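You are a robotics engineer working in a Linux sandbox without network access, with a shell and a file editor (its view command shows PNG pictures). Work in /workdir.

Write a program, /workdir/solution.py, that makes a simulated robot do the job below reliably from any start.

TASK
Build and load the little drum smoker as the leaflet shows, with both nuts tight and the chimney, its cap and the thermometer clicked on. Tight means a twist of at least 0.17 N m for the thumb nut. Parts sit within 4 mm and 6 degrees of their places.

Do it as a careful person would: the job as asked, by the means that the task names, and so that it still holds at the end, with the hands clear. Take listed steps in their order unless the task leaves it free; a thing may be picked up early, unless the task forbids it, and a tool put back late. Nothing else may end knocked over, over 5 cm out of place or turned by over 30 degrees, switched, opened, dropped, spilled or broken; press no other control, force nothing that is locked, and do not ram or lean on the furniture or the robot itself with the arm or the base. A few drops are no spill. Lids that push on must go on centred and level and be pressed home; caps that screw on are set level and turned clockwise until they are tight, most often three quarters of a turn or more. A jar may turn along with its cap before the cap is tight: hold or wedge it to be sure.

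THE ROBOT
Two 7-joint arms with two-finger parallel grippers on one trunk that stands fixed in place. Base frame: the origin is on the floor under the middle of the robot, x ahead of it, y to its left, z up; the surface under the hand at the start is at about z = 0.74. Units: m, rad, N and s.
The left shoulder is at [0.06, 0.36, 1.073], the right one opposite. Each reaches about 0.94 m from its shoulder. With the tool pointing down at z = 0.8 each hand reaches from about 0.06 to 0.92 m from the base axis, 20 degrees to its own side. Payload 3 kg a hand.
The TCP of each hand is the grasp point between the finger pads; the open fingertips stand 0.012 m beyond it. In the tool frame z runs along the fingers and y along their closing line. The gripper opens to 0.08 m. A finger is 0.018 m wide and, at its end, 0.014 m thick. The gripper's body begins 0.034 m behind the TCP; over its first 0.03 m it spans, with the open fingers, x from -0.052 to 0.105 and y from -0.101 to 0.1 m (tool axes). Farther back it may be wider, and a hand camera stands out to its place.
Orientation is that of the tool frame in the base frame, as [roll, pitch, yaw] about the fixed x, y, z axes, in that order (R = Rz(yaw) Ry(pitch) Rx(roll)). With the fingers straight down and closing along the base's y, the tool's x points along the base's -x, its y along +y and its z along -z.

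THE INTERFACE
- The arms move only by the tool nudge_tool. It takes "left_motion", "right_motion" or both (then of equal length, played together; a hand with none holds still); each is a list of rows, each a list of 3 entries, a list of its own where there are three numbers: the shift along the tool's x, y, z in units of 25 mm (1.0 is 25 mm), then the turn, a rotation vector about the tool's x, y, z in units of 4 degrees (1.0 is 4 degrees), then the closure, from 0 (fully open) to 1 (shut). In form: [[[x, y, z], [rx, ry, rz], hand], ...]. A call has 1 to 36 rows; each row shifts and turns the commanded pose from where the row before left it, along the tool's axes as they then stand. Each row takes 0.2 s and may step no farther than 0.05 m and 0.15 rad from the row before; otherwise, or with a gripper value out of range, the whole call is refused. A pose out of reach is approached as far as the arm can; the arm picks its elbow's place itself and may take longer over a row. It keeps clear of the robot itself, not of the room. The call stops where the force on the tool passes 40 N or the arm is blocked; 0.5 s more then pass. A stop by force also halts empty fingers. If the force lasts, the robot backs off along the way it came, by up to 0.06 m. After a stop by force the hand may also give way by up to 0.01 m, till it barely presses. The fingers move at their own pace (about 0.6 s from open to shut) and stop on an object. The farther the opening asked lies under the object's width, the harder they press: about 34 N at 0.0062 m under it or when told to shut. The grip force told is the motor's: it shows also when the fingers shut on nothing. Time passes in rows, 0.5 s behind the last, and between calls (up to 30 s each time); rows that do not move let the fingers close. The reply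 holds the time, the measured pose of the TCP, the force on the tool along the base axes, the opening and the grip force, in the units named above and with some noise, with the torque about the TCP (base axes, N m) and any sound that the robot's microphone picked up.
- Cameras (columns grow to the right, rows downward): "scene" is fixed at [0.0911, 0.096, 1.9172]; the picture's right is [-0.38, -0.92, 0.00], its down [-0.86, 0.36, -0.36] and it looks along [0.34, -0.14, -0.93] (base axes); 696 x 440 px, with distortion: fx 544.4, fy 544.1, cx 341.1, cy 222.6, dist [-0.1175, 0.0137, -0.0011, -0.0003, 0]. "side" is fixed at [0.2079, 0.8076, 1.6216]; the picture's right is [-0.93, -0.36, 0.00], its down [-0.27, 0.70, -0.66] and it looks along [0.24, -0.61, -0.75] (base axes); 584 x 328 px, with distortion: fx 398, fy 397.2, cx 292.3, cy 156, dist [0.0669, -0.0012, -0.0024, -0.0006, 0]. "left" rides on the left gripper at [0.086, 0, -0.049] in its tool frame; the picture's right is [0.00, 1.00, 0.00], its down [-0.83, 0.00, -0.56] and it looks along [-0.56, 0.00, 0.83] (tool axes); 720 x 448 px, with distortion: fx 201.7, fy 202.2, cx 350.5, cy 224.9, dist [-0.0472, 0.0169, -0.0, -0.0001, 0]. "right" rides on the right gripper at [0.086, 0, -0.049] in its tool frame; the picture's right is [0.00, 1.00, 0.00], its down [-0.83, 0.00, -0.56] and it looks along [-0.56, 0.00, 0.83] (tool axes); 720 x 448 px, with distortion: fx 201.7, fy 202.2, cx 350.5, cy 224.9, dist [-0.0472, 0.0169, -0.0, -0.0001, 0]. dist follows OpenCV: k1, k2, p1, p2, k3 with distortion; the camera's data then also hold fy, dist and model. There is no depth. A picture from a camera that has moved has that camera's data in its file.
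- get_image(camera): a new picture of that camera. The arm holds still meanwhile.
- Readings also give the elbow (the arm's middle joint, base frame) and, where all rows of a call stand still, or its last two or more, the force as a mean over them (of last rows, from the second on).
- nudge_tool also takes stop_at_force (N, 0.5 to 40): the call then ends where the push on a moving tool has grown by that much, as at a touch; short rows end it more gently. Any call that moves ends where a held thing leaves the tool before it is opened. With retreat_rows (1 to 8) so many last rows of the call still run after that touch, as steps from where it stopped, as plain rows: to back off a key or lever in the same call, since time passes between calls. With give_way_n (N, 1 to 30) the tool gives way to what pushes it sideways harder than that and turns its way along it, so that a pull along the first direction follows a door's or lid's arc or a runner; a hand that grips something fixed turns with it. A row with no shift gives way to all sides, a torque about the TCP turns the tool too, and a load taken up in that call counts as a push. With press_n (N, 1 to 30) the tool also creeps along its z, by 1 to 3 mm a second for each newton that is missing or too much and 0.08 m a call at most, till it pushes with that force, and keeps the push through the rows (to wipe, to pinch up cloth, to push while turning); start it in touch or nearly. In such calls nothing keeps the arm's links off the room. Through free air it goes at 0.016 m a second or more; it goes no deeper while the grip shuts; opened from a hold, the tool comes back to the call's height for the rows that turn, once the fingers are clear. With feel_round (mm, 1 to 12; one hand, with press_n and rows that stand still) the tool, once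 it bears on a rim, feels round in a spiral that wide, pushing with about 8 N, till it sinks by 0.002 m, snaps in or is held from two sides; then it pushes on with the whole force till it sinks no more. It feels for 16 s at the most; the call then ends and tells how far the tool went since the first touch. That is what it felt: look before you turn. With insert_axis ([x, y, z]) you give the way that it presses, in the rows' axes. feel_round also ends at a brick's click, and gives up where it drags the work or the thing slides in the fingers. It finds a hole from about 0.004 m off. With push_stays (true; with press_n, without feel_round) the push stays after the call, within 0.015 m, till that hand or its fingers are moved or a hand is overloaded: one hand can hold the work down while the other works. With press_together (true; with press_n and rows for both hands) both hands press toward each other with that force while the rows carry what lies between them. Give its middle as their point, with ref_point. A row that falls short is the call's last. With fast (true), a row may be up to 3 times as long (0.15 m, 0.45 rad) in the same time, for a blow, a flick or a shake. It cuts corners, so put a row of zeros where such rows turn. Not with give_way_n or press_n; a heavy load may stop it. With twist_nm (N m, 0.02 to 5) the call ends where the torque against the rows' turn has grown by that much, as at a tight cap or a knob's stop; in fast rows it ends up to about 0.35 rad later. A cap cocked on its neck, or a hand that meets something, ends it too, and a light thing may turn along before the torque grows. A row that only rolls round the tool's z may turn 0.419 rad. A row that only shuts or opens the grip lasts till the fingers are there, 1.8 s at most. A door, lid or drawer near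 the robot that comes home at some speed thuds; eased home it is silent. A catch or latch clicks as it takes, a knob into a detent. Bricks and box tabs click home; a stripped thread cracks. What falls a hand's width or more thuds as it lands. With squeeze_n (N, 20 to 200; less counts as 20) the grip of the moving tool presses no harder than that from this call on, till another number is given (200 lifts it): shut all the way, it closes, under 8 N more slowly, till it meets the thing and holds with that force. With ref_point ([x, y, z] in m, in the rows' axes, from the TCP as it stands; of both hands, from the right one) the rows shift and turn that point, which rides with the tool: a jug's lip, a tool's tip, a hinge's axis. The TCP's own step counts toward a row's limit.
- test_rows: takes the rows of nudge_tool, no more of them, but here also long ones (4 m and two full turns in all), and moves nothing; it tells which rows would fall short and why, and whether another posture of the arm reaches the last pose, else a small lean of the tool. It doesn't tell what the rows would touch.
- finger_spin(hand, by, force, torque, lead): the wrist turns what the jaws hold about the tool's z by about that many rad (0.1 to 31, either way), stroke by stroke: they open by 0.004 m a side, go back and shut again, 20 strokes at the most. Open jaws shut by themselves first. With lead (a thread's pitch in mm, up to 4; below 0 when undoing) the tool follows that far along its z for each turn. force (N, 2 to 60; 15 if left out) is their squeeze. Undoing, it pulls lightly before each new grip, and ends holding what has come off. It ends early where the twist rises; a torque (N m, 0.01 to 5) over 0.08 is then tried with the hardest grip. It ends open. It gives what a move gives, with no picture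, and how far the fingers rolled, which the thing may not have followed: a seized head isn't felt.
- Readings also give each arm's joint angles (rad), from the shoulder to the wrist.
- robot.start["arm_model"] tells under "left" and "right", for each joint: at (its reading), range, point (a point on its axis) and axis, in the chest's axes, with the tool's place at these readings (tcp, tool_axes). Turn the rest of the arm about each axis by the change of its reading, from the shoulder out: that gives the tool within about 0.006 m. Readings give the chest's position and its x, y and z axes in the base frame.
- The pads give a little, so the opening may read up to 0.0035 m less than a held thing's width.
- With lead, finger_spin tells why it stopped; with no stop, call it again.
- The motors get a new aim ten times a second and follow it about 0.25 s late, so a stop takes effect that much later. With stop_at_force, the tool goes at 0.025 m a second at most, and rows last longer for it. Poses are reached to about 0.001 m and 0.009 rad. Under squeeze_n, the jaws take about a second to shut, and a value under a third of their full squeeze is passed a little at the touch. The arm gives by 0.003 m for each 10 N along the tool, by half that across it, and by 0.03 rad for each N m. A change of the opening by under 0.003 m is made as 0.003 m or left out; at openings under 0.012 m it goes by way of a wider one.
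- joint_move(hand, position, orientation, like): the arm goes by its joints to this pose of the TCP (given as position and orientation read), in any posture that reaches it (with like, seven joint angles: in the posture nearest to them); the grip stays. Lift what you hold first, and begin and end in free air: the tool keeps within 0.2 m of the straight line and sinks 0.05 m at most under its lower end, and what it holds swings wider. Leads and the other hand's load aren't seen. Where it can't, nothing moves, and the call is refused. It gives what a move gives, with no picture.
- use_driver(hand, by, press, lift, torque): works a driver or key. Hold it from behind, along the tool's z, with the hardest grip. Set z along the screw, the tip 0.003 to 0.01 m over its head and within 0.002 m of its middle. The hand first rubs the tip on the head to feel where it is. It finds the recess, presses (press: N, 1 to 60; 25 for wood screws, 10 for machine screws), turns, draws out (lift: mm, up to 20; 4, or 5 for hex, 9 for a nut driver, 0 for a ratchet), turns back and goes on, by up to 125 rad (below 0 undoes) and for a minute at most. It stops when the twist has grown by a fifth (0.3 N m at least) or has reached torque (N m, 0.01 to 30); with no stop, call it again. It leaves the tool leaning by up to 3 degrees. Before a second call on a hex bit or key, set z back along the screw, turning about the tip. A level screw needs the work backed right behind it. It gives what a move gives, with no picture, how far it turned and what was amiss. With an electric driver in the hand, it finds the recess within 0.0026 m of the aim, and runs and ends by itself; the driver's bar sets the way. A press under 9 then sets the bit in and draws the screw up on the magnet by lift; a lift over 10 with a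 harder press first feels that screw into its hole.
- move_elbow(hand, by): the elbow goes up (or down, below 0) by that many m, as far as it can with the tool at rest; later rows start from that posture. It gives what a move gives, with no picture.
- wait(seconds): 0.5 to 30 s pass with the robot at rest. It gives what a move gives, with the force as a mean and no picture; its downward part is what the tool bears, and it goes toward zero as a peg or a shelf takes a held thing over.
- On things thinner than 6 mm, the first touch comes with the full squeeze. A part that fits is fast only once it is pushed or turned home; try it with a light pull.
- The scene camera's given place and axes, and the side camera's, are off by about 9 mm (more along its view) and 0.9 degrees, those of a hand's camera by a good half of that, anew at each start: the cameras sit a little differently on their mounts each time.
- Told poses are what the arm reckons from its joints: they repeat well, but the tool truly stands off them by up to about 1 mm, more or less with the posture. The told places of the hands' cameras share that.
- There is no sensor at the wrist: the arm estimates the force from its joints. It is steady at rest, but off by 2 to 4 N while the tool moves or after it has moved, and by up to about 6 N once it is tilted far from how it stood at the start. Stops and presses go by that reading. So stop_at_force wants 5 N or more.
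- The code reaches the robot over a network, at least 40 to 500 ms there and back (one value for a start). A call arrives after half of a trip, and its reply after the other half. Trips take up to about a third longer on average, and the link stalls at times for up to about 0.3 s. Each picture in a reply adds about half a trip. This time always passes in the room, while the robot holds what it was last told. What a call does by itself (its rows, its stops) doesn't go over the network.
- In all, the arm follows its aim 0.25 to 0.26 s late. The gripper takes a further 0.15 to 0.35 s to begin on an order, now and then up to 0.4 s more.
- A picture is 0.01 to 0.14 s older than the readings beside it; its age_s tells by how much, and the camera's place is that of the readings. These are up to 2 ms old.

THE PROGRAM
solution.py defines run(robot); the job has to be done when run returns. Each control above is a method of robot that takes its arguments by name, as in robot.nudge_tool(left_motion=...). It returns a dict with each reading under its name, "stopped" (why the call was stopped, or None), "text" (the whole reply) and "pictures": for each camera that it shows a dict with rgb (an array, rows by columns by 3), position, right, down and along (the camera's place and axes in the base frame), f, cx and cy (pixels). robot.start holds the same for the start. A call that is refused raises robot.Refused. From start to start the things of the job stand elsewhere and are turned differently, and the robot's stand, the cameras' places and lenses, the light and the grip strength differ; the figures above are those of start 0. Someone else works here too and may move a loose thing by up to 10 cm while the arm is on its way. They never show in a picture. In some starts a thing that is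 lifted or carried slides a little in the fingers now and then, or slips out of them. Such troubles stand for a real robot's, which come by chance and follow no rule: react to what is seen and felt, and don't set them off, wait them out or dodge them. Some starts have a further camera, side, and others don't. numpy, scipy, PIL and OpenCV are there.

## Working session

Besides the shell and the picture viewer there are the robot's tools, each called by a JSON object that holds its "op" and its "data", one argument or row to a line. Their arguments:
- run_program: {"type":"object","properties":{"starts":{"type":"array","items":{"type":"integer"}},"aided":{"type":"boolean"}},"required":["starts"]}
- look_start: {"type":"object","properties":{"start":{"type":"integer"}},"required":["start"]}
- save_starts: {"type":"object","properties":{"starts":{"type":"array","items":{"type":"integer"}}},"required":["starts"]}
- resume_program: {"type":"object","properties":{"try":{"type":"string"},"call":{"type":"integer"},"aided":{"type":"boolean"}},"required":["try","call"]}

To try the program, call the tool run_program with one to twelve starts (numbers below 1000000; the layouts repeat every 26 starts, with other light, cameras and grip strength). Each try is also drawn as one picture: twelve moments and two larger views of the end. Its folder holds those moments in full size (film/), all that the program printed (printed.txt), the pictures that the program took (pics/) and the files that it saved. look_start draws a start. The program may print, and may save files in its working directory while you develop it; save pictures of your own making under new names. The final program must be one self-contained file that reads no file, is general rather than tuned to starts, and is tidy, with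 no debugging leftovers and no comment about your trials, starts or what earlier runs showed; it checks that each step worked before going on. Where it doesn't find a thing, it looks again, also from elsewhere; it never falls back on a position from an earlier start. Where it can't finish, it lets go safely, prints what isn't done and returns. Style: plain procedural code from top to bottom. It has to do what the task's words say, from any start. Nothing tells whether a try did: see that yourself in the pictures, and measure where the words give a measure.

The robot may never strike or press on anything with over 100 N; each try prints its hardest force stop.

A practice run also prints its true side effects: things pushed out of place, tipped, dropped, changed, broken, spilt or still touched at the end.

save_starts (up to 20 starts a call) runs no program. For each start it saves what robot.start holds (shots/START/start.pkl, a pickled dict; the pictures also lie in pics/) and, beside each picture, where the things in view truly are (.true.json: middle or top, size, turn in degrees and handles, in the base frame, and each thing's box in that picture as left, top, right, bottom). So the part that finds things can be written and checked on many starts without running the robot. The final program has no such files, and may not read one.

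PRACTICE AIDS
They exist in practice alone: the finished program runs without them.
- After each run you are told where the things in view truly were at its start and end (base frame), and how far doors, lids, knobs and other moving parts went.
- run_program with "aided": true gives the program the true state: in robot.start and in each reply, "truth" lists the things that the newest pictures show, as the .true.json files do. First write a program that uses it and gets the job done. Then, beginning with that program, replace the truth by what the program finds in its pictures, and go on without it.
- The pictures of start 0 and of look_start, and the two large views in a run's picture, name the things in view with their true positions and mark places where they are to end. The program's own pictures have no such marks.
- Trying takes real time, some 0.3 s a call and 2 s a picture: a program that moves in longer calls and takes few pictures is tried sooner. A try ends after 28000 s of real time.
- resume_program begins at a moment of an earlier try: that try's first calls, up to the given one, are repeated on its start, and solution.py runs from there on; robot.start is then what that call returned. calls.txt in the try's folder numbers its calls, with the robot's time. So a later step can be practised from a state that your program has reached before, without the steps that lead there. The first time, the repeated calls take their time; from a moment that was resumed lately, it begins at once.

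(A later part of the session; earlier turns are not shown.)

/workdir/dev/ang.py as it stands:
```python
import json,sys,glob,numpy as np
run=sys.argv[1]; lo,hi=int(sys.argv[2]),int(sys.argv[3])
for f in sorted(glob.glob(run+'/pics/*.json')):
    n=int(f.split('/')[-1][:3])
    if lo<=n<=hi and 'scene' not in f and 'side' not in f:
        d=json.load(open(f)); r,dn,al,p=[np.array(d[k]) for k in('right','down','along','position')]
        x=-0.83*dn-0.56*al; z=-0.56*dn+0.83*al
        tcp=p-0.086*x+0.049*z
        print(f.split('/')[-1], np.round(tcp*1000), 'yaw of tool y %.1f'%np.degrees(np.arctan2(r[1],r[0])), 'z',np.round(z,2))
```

{"op": "run_program", "data": {
  "starts": [914]
}}

```text
start 914: the program ran to its end; ended at 951 s after 337 calls; force stops 1, the hardest at 40 N; side effects: none; picture: runs/050_start914/film.png
truly, at the start (base frame, m): charcoal basket middle [0.423, -0.366, 0.762], turned -7.0 degrees; briquette middle [0.672, -0.214, 0.769], turned -64.0 degrees; briquette middle [0.616, -0.2, 0.769], turned -90.0 degrees; briquette middle [0.55, -0.2, 0.769], turned -90.0 degrees; briquette middle [0.53, -0.347, 0.769], turned 90.0 degrees; hickory chunk middle [0.401, -0.236, 0.771], turned 43.0 degrees; smoker drum middle [0.62, 0.412, 0.812], turned -83.0 degrees; hanging rod middle [0.411, 0.07, 0.767], turned -90.0 degrees; hanging rod middle [0.466, 0.07, 0.767], turned -90.0 degrees; sausage hanger middle [0.537, 0.21, 0.817], turned 0.0 degrees; sausage hanger middle [0.577, 0.21, 0.817], turned 0.0 degrees; sausage hanger middle [0.617, 0.21, 0.817], turned 0.0 degrees; sausage hanger middle [0.657, 0.21, 0.817], turned 0.0 degrees; smoker lid middle [0.724, -0.348, 0.785], turned 81.0 degrees; thumb nut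 middle [0.511, -0.061, 0.763], turned 88.0 degrees; thumb nut middle [0.541, -0.289, 0.763], turned 6.0 degrees
truly, at the end (base frame, m): charcoal basket middle [0.618, 0.006, 0.79], turned -2.0 degrees; briquette middle [0.66, 0.005, 0.8], turned -126.0 degrees; briquette middle [0.618, -0.035, 0.8], turned -122.0 degrees; briquette middle [0.62, 0.049, 0.8], turned -76.0 degrees; briquette middle [0.578, 0.008, 0.8], turned 45.0 degrees; hickory chunk middle [0.619, 0.005, 0.802], turned 40.0 degrees; smoker drum middle [0.618, 0.004, 0.882], turned -90.0 degrees; hanging rod middle [0.594, 0.005, 0.925], turned -91.0 degrees; hanging rod middle [0.642, 0.005, 0.925], turned -90.0 degrees; sausage hanger middle [0.619, 0.047, 0.897], turned -90.0 degrees; sausage hanger middle [0.617, 0.018, 0.897], turned -91.0 degrees; sausage hanger middle [0.617, -0.038, 0.897], turned -91.0 degrees; sausage hanger middle [0.617, -0.009, 0.897], turned -91.0 degrees; smoker lid middle [0.619, 0.005, 0.967], turned -89.0 degrees; thumb nut middle [0.618, 0.12, 0.837], turned -28.0 degrees; thumb nut middle [0.618, -0.112, 0.837], turned 2.0 degrees
The nuts stand against 0.15 and 0.16 N m, where the pads slide.
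Not done: proof that the nuts are tight.
```

View /workdir/runs/050_start914/film.png

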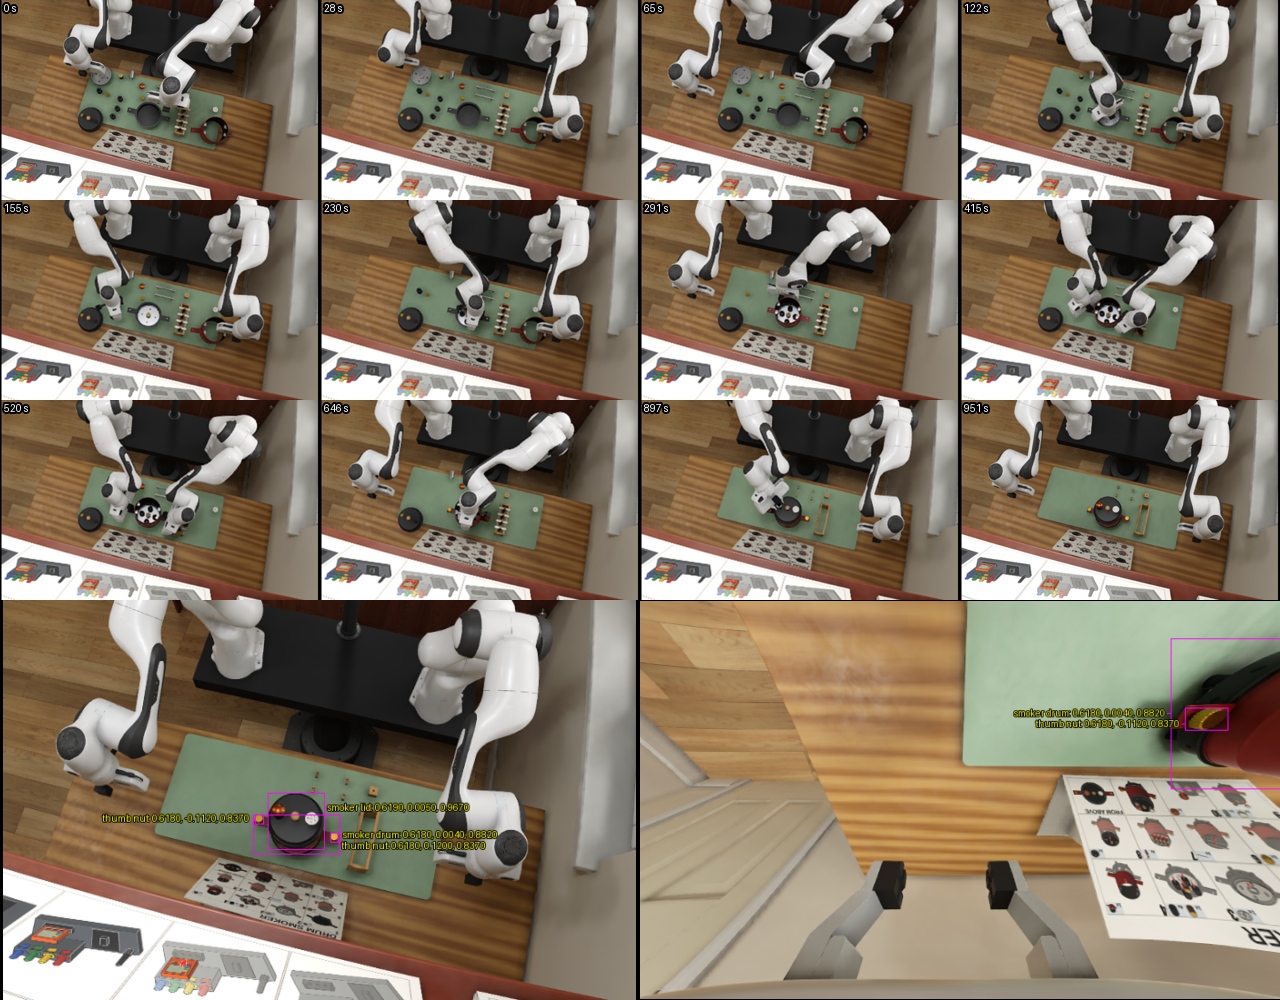

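```bash
cd /workdir; python dev/ang.py runs/050_start914 130 190; grep -v "nudge_tool$\|get_image$\|test_rows$" runs/050_start914/calls.txt | head; sed -n 145,215p runs/050_start914/calls.txt | awk '{printf "%s:%s ",$1,$2}'
```

```text
130_right.json [576.   6. 876.] yaw of tool y 90.5 z [ 0.01 -0.   -1.  ]
135_left.json [558. 372. 918.] yaw of tool y 31.6 z [ 0.  0. -1.]
139_left.json [552. -26. 957.] yaw of tool y 25.0 z [-0.   -0.01 -1.  ]
144_left.json [552. -28. 993.] yaw of tool y 25.0 z [ 0.01 -0.   -1.  ]
147_left.json [507. -60. 833.] yaw of tool y 89.7 z [ 0.26  0.   -0.97]
152_left.json [618. 124. 874.] yaw of tool y 0.1 z [ 0.01 -0.27 -0.97]
156_left.json [618. 124. 919.] yaw of tool y 0.6 z [ 0.01 -0.26 -0.97]
161_right.json [ 539. -293.  833.] yaw of tool y 150.0 z [ 0.13  0.22 -0.97]
165_right.json [ 617. -116.  875.] yaw of tool y 179.5 z [ 0.    0.27 -0.97]
171_right.json [ 618. -116.  916.] yaw of tool y 179.5 z [-0.    0.27 -0.97]
173_left.json [619. 126. 897.] yaw of tool y -0.5 z [-0.01 -0.26 -0.97]
176_right.json [ 617. -118.  897.] yaw of tool y 179.5 z [ 0.    0.25 -0.97]
303 876.6 s joint_move
145:342.0 146:342.6 147:346.1 148:358.4 149:369.8 150:380.6 151:391.9 152:403.0 153:414.5 154:426.2 155:438.1 156:449.1 157:457.2 158:458.8 159:466.2 160:467.6 161:475.0 162:476.8 163:484.2 164:485.5 165:493.1 166:495.4 167:502.7 168:504.1 169:511.6 170:513.0 171:520.4 172:522.2 173:529.6 174:531.0 175:538.4 176:539.8 177:547.4 178:548.8 179:556.4 180:558.2 181:565.6 182:568.0 183:575.5 184:578.1 185:585.5 186:587.8 187:595.2 188:597.5 189:604.5 190:606.4 191:608.4 192:610.0 193:619.6 194:620.0 195:622.6 196:623.3 197:627.0 198:628.4 199:631.9 200:632.5 201:634.1 202:638.1 203:640.9 204:641.5 205:646.1 206:649.3 207:649.9 208:653.5 209:654.8 210:658.6 211:659.2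 212:660.8 213:664.8 214:667.5 215:668.1 
```

{"op": "run_program", "data": {
  "starts": [1024]
}}

```text
start 1024: the program ran to its end; ended at 813 s after 329 calls; force stops 0; side effects: none; picture: runs/051_start1024/film.png
truly, at the start (base frame, m): charcoal basket middle [0.505, -0.355, 0.762], turned -90.0 degrees; briquette middle [0.732, -0.2, 0.769], turned -90.0 degrees; briquette middle [0.675, -0.214, 0.769], turned -43.0 degrees; briquette middle [0.515, -0.067, 0.769], turned 68.0 degrees; briquette middle [0.534, -0.2, 0.769], turned -90.0 degrees; hickory chunk middle [0.445, -0.24, 0.771], turned -175.0 degrees; smoker drum middle [0.663, 0.393, 0.812], turned -171.0 degrees; hanging rod middle [0.461, 0.07, 0.767], turned -90.0 degrees; hanging rod middle [0.516, 0.07, 0.767], turned -90.0 degrees; sausage hanger middle [0.587, 0.21, 0.817], turned 0.0 degrees; sausage hanger middle [0.627, 0.21, 0.817], turned 0.0 degrees; sausage hanger middle [0.667, 0.21, 0.817], turned 0.0 degrees; sausage hanger middle [0.707, 0.21, 0.817], turned 0.0 degrees; smoker lid middle [0.701, -0.393, 0.785], turned -49.0 degrees; thumb nut middle [0.622, -0.225, 0.763], turned -109.0 degrees; thumb nut middle [0.44, -0.157, 0.763], turned 0.0 degrees
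truly, at the end (base frame, m): charcoal basket middle [0.668, 0.008, 0.79], turned -91.0 degrees; briquette middle [0.71, 0.008, 0.8], turned -90.0 degrees; briquette middle [0.667, -0.034, 0.8], turned 98.0 degrees; briquette middle [0.627, 0.008, 0.8], turned -151.0 degrees; hickory chunk middle [0.668, 0.008, 0.802], turned -176.0 degrees; smoker drum middle [0.669, 0.007, 0.882], turned 90.0 degrees; hanging rod middle [0.645, 0.007, 0.925], turned -90.0 degrees; hanging rod middle [0.692, 0.007, 0.925], turned -90.0 degrees; sausage hanger middle [0.669, 0.049, 0.897], turned -89.0 degrees; sausage hanger middle [0.667, 0.02, 0.897], turned -90.0 degrees; sausage hanger middle [0.668, -0.035, 0.897], turned -90.0 degrees; sausage hanger middle [0.668, -0.006, 0.897], turned -90.0 degrees; smoker lid middle [0.669, 0.008, 0.967], turned -91.0 degrees; thumb nut middle [0.668, 0.122, 0.837], turned -153.0 degrees; thumb nut middle [0.667, -0.11, 0.837], turned -19.0 degrees; chimney middle [0.669, -0.038, 0.996], turned -121.0 degrees
The nuts stand against 0.19 and 0.19 N m, where the pads slide.
The smoker is built and loaded.
```

View /workdir/runs/051_start1024/film.png

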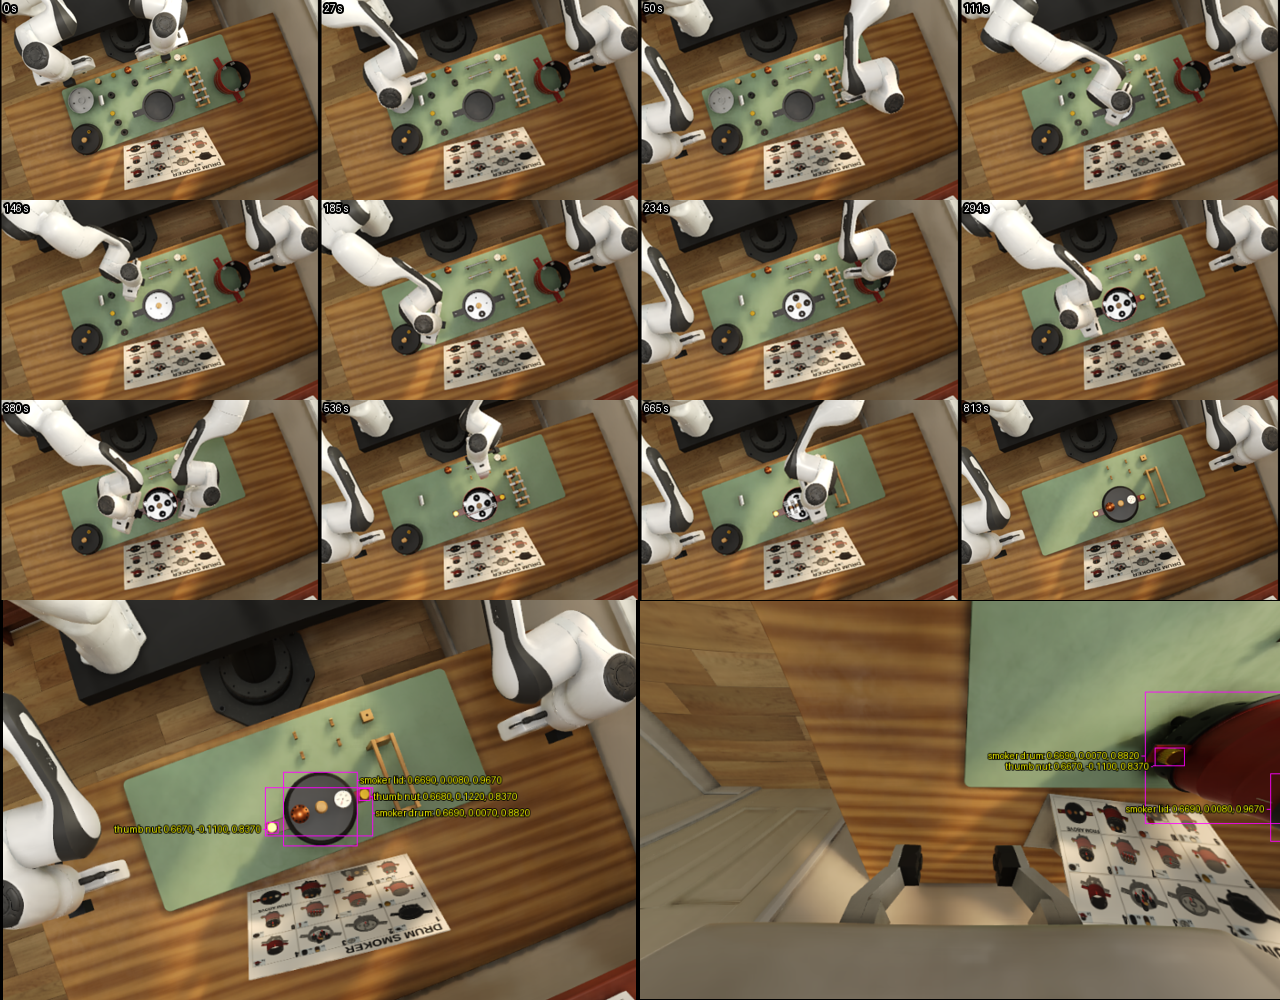

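```bash
cd /workdir; python dev/ang.py runs/051_start1024 130 195; cmp solution.py dev/final_v2.py && echo same; grep -n "#" solution.py | cut -c1-150
```

```text
130_right.json [627.   4. 872.] yaw of tool y 90.1 z [ 0.01  0.   -1.  ]
135_left.json [643. 323. 917.] yaw of tool y 74.1 z [ 0.01  0.01 -1.  ]
139_left.json [603.  35. 958.] yaw of tool y -25.1 z [-0.01 -0.   -1.  ]
144_left.json [601.  36. 991.] yaw of tool y -25.5 z [ 0.01 -0.   -1.  ]
147_left.json [ 622. -222.  833.] yaw of tool y 15.1 z [ 0.09 -0.33 -0.94]
152_left.json [667. 126. 874.] yaw of tool y -0.4 z [-0.01 -0.35 -0.94]
159_left.json [668. 125. 918.] yaw of tool y -0.4 z [-0.   -0.35 -0.94]
163_right.json [ 438. -160.  832.] yaw of tool y 165.2 z [ 0.07  0.25 -0.97]
168_right.json [ 667. -114.  873.] yaw of tool y 179.6 z [ 0.    0.26 -0.97]
172_right.json [ 667. -114.  917.] yaw of tool y 179.1 z [ 0.    0.26 -0.97]
174_left.json [670. 127. 895.] yaw of tool y -0.6 z [-0.01 -0.25 -0.97]
178_right.json [ 667. -116.  895.] yaw of tool y 179.6 z [ 0.    0.26 -0.97]
same
15:# ---------------------------------------------------------------- poses
73:# ---------------------------------------------------------------- solids
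200:# ---------------------------------------------------------------- the kit
201:# Most parts have their origin in the middle of their foot. On the smoker, x runs toward the right ear.
247:# Colours are log(red / green), log(blue / green) and log brightness, each less that of the mat.
277:# ---------------------------------------------------------------- moving
405:# ---------------------------------------------------------------- pictures
616:# ---------------------------------------------------------------- where the hand cameras truly sit
664:# ---------------------------------------------------------------- finding things
666:# Per kind: the heights and the radius of the patch that shows it, the tilts it can rest at, its period in yaw.
835:# ---------------------------------------------------------------- planning grips and ways
872:# Per kind: the grips, each with the width between the jaws, the tool's pose on the part, a cost if it is shallow, and
873:# whether it serves to fit the part or only to move it on the mat.
900:# Per kind: the turns that leave the part as it is.
1164:# ---------------------------------------------------------------- taking and setting down
1315:# ---------------------------------------------------------------- the survey, and looking again
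1318:# Tool poses from the base: ahead, outward, up, yaw toward the outside, pitch.
1321:# Places on and around the mat at which a missing part is sought.
1421:# ---------------------------------------------------------------- the steps
1424:# The tool's poses on a nut, from the foot of its stud with x pointing inward; the best centred come first.
```

{"op": "run_program", "data": {
  "starts": [1133]
}}

```text
start 1133: the program ran to its end; ended at 986 s after 353 calls; force stops 0; side effects: none; picture: runs/052_start1133/film.png
truly, at the start (base frame, m): charcoal basket middle [0.533, -0.445, 0.762], turned 97.0 degrees; briquette middle [0.782, -0.25, 0.769], turned -90.0 degrees; briquette middle [0.716, -0.25, 0.769], turned -90.0 degrees; briquette middle [0.498, -0.216, 0.769], turned -158.0 degrees; briquette middle [0.571, -0.28, 0.769], turned 161.0 degrees; hickory chunk middle [0.65, -0.304, 0.771], turned -6.0 degrees; smoker drum middle [0.591, 0.362, 0.812], turned -44.0 degrees; hanging rod middle [0.511, 0.02, 0.767], turned -90.0 degrees; hanging rod middle [0.566, 0.02, 0.767], turned -90.0 degrees; sausage hanger middle [0.637, 0.16, 0.817], turned 0.0 degrees; sausage hanger middle [0.677, 0.16, 0.817], turned 0.0 degrees; sausage hanger middle [0.717, 0.16, 0.817], turned 0.0 degrees; sausage hanger middle [0.757, 0.16, 0.817], turned 0.0 degrees; smoker lid middle [0.795, -0.408, 0.785], turned -111.0 degrees; thumb nut middle [0.48, -0.125, 0.763], turned 180.0 degrees; thumb nut middle [0.559, -0.224, 0.763], turned 9.0 degrees
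truly, at the end (base frame, m): charcoal basket middle [0.711, -0.039, 0.79], turned 89.0 degrees; briquette middle [0.754, -0.039, 0.8], turned -165.0 degrees; briquette middle [0.709, -0.08, 0.8], turned -76.0 degrees; briquette middle [0.713, 0.004, 0.8], turned -145.0 degrees; briquette middle [0.671, -0.038, 0.8], turned 99.0 degrees; hickory chunk middle [0.712, -0.038, 0.802], turned -7.0 degrees; smoker drum middle [0.71, -0.039, 0.882], turned -90.0 degrees; hanging rod middle [0.687, -0.041, 0.925], turned -90.0 degrees; hanging rod middle [0.734, -0.042, 0.925], turned -90.0 degrees; sausage hanger middle [0.709, -0.025, 0.897], turned -91.0 degrees; smoker lid middle [0.71, -0.039, 0.967], turned -90.0 degrees; thumb nut middle [0.71, 0.076, 0.837], turned 147.0 degrees; thumb nut middle [0.711, -0.156, 0.837], turned 4.0 degrees; chimney middle [0.71, -0.085, 0.996], turned -120.0 degrees; chimney cap middle [0.71, -0.085, 1.02], turned -91.0 degrees; lid thermometer middle [0.71, 0.007, 0.992], turned -76.0 degrees
Trying again: the right hand stopped in row 5 (right hand): the held thing left the tool.
The nuts stand against 0.20 and 0.20 N m, where the pads slide.
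Trying again: the thermometer is not where it was.
The smoker is built and loaded.
```

View /workdir/runs/052_start1133/film.png

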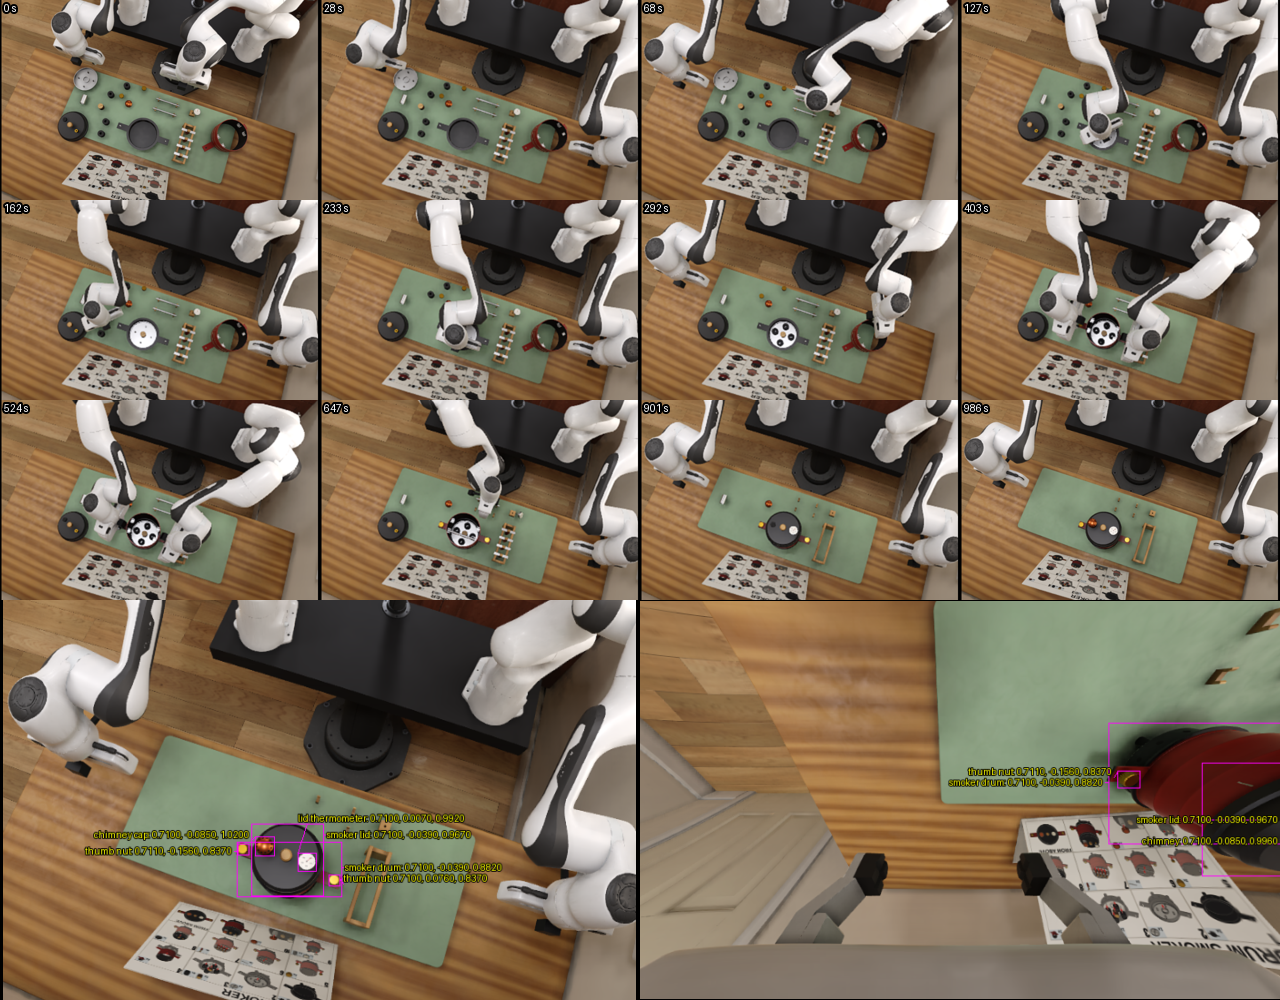

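```bash
cd /workdir; cmp solution.py runs/052_start1133/solution.py && echo same; head -14 solution.py; python dev/ang.py runs/052_start1133 50 210 | cut -c1-70 | awk 'NR<14 || /^1[5-9]|^2/'
```

```text
same
"""Builds and loads the little drum smoker. Lengths are in mm, angles in degrees, poses are 4 x 4 matrices."""
import itertools
import time
from functools import lru_cache

import cv2
import numpy as np
from scipy import ndimage
from scipy.spatial import KDTree
from scipy.spatial.transform import Rotation

X, Y, Z = np.eye(3)


053_right.json [ 535. -449.  828.] yaw of tool y 141.7 z [ 0.   -0.01 
059_right.json [716. -46. 853.] yaw of tool y 135.2 z [ 0. -0. -1.]
064_right.json [716. -46. 862.] yaw of tool y 135.7 z [-0.01 -0.   -1.
067_right.json [ 650. -305.  840.] yaw of tool y 150.0 z [ 0.    0.01 
073_right.json [717. -46. 833.] yaw of tool y 150.0 z [-0.  0. -1.]
077_right.json [718. -45. 874.] yaw of tool y 150.0 z [-0.  0. -1.]
081_right.json [ 717. -251.  838.] yaw of tool y 135.1 z [ 0.  0. -1.]
089_right.json [ 716. -248.  901.] yaw of tool y 39.7 z [-0.13  0.15 -
091_right.json [ 716. -248.  902.] yaw of tool y 99.8 z [-0.2  -0.03 -
093_right.json [ 717. -248.  901.] yaw of tool y 159.7 z [-0.08 -0.2  
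097_right.json [ 718. -255.  840.] yaw of tool y 179.9 z [ 0.01 -0.21 
102_right.json [717. -87. 844.] yaw of tool y -179.6 z [ 0.   -0.2  -0
106_right.json [717. -87. 875.] yaw of tool y -179.8 z [ 0.   -0.2  -0
150_left.json [521. 337. 919.] yaw of tool y 20.4 z [-0. -0. -1.]
154_left.json [651. -15. 958.] yaw of tool y -24.5 z [-0.01 -0.   -1. 
163_left.json [654. -11. 961.] yaw of tool y -28.5 z [ 0.    0.01 -1. 
167_left.json [646.  -8. 998.] yaw of tool y -29.4 z [-0.    0.01 -1. 
171_left.json [ 479. -122.  834.] yaw of tool y -0.1 z [-0.02 -0.27 -0
175_left.json [718.  78. 875.] yaw of tool y -4.2 z [-0.02 -0.26 -0.97
181_left.json [710.  77. 915.] yaw of tool y -2.3 z [-0.01 -0.26 -0.97
185_right.json [ 558. -228.  834.] yaw of tool y 150.0 z [ 0.13  0.23 
189_right.json [ 699. -162.  875.] yaw of tool y 177.5 z [ 0.01  0.26 
196_right.json [ 711. -163.  918.] yaw of tool y 179.7 z [-0.    0.26 
198_left.json [713.  80. 897.] yaw of tool y -0.2 z [-0.   -0.25 -0.97
202_right.json [ 709. -163.  897.] yaw of tool y 179.7 z [-0.    0.26 
```

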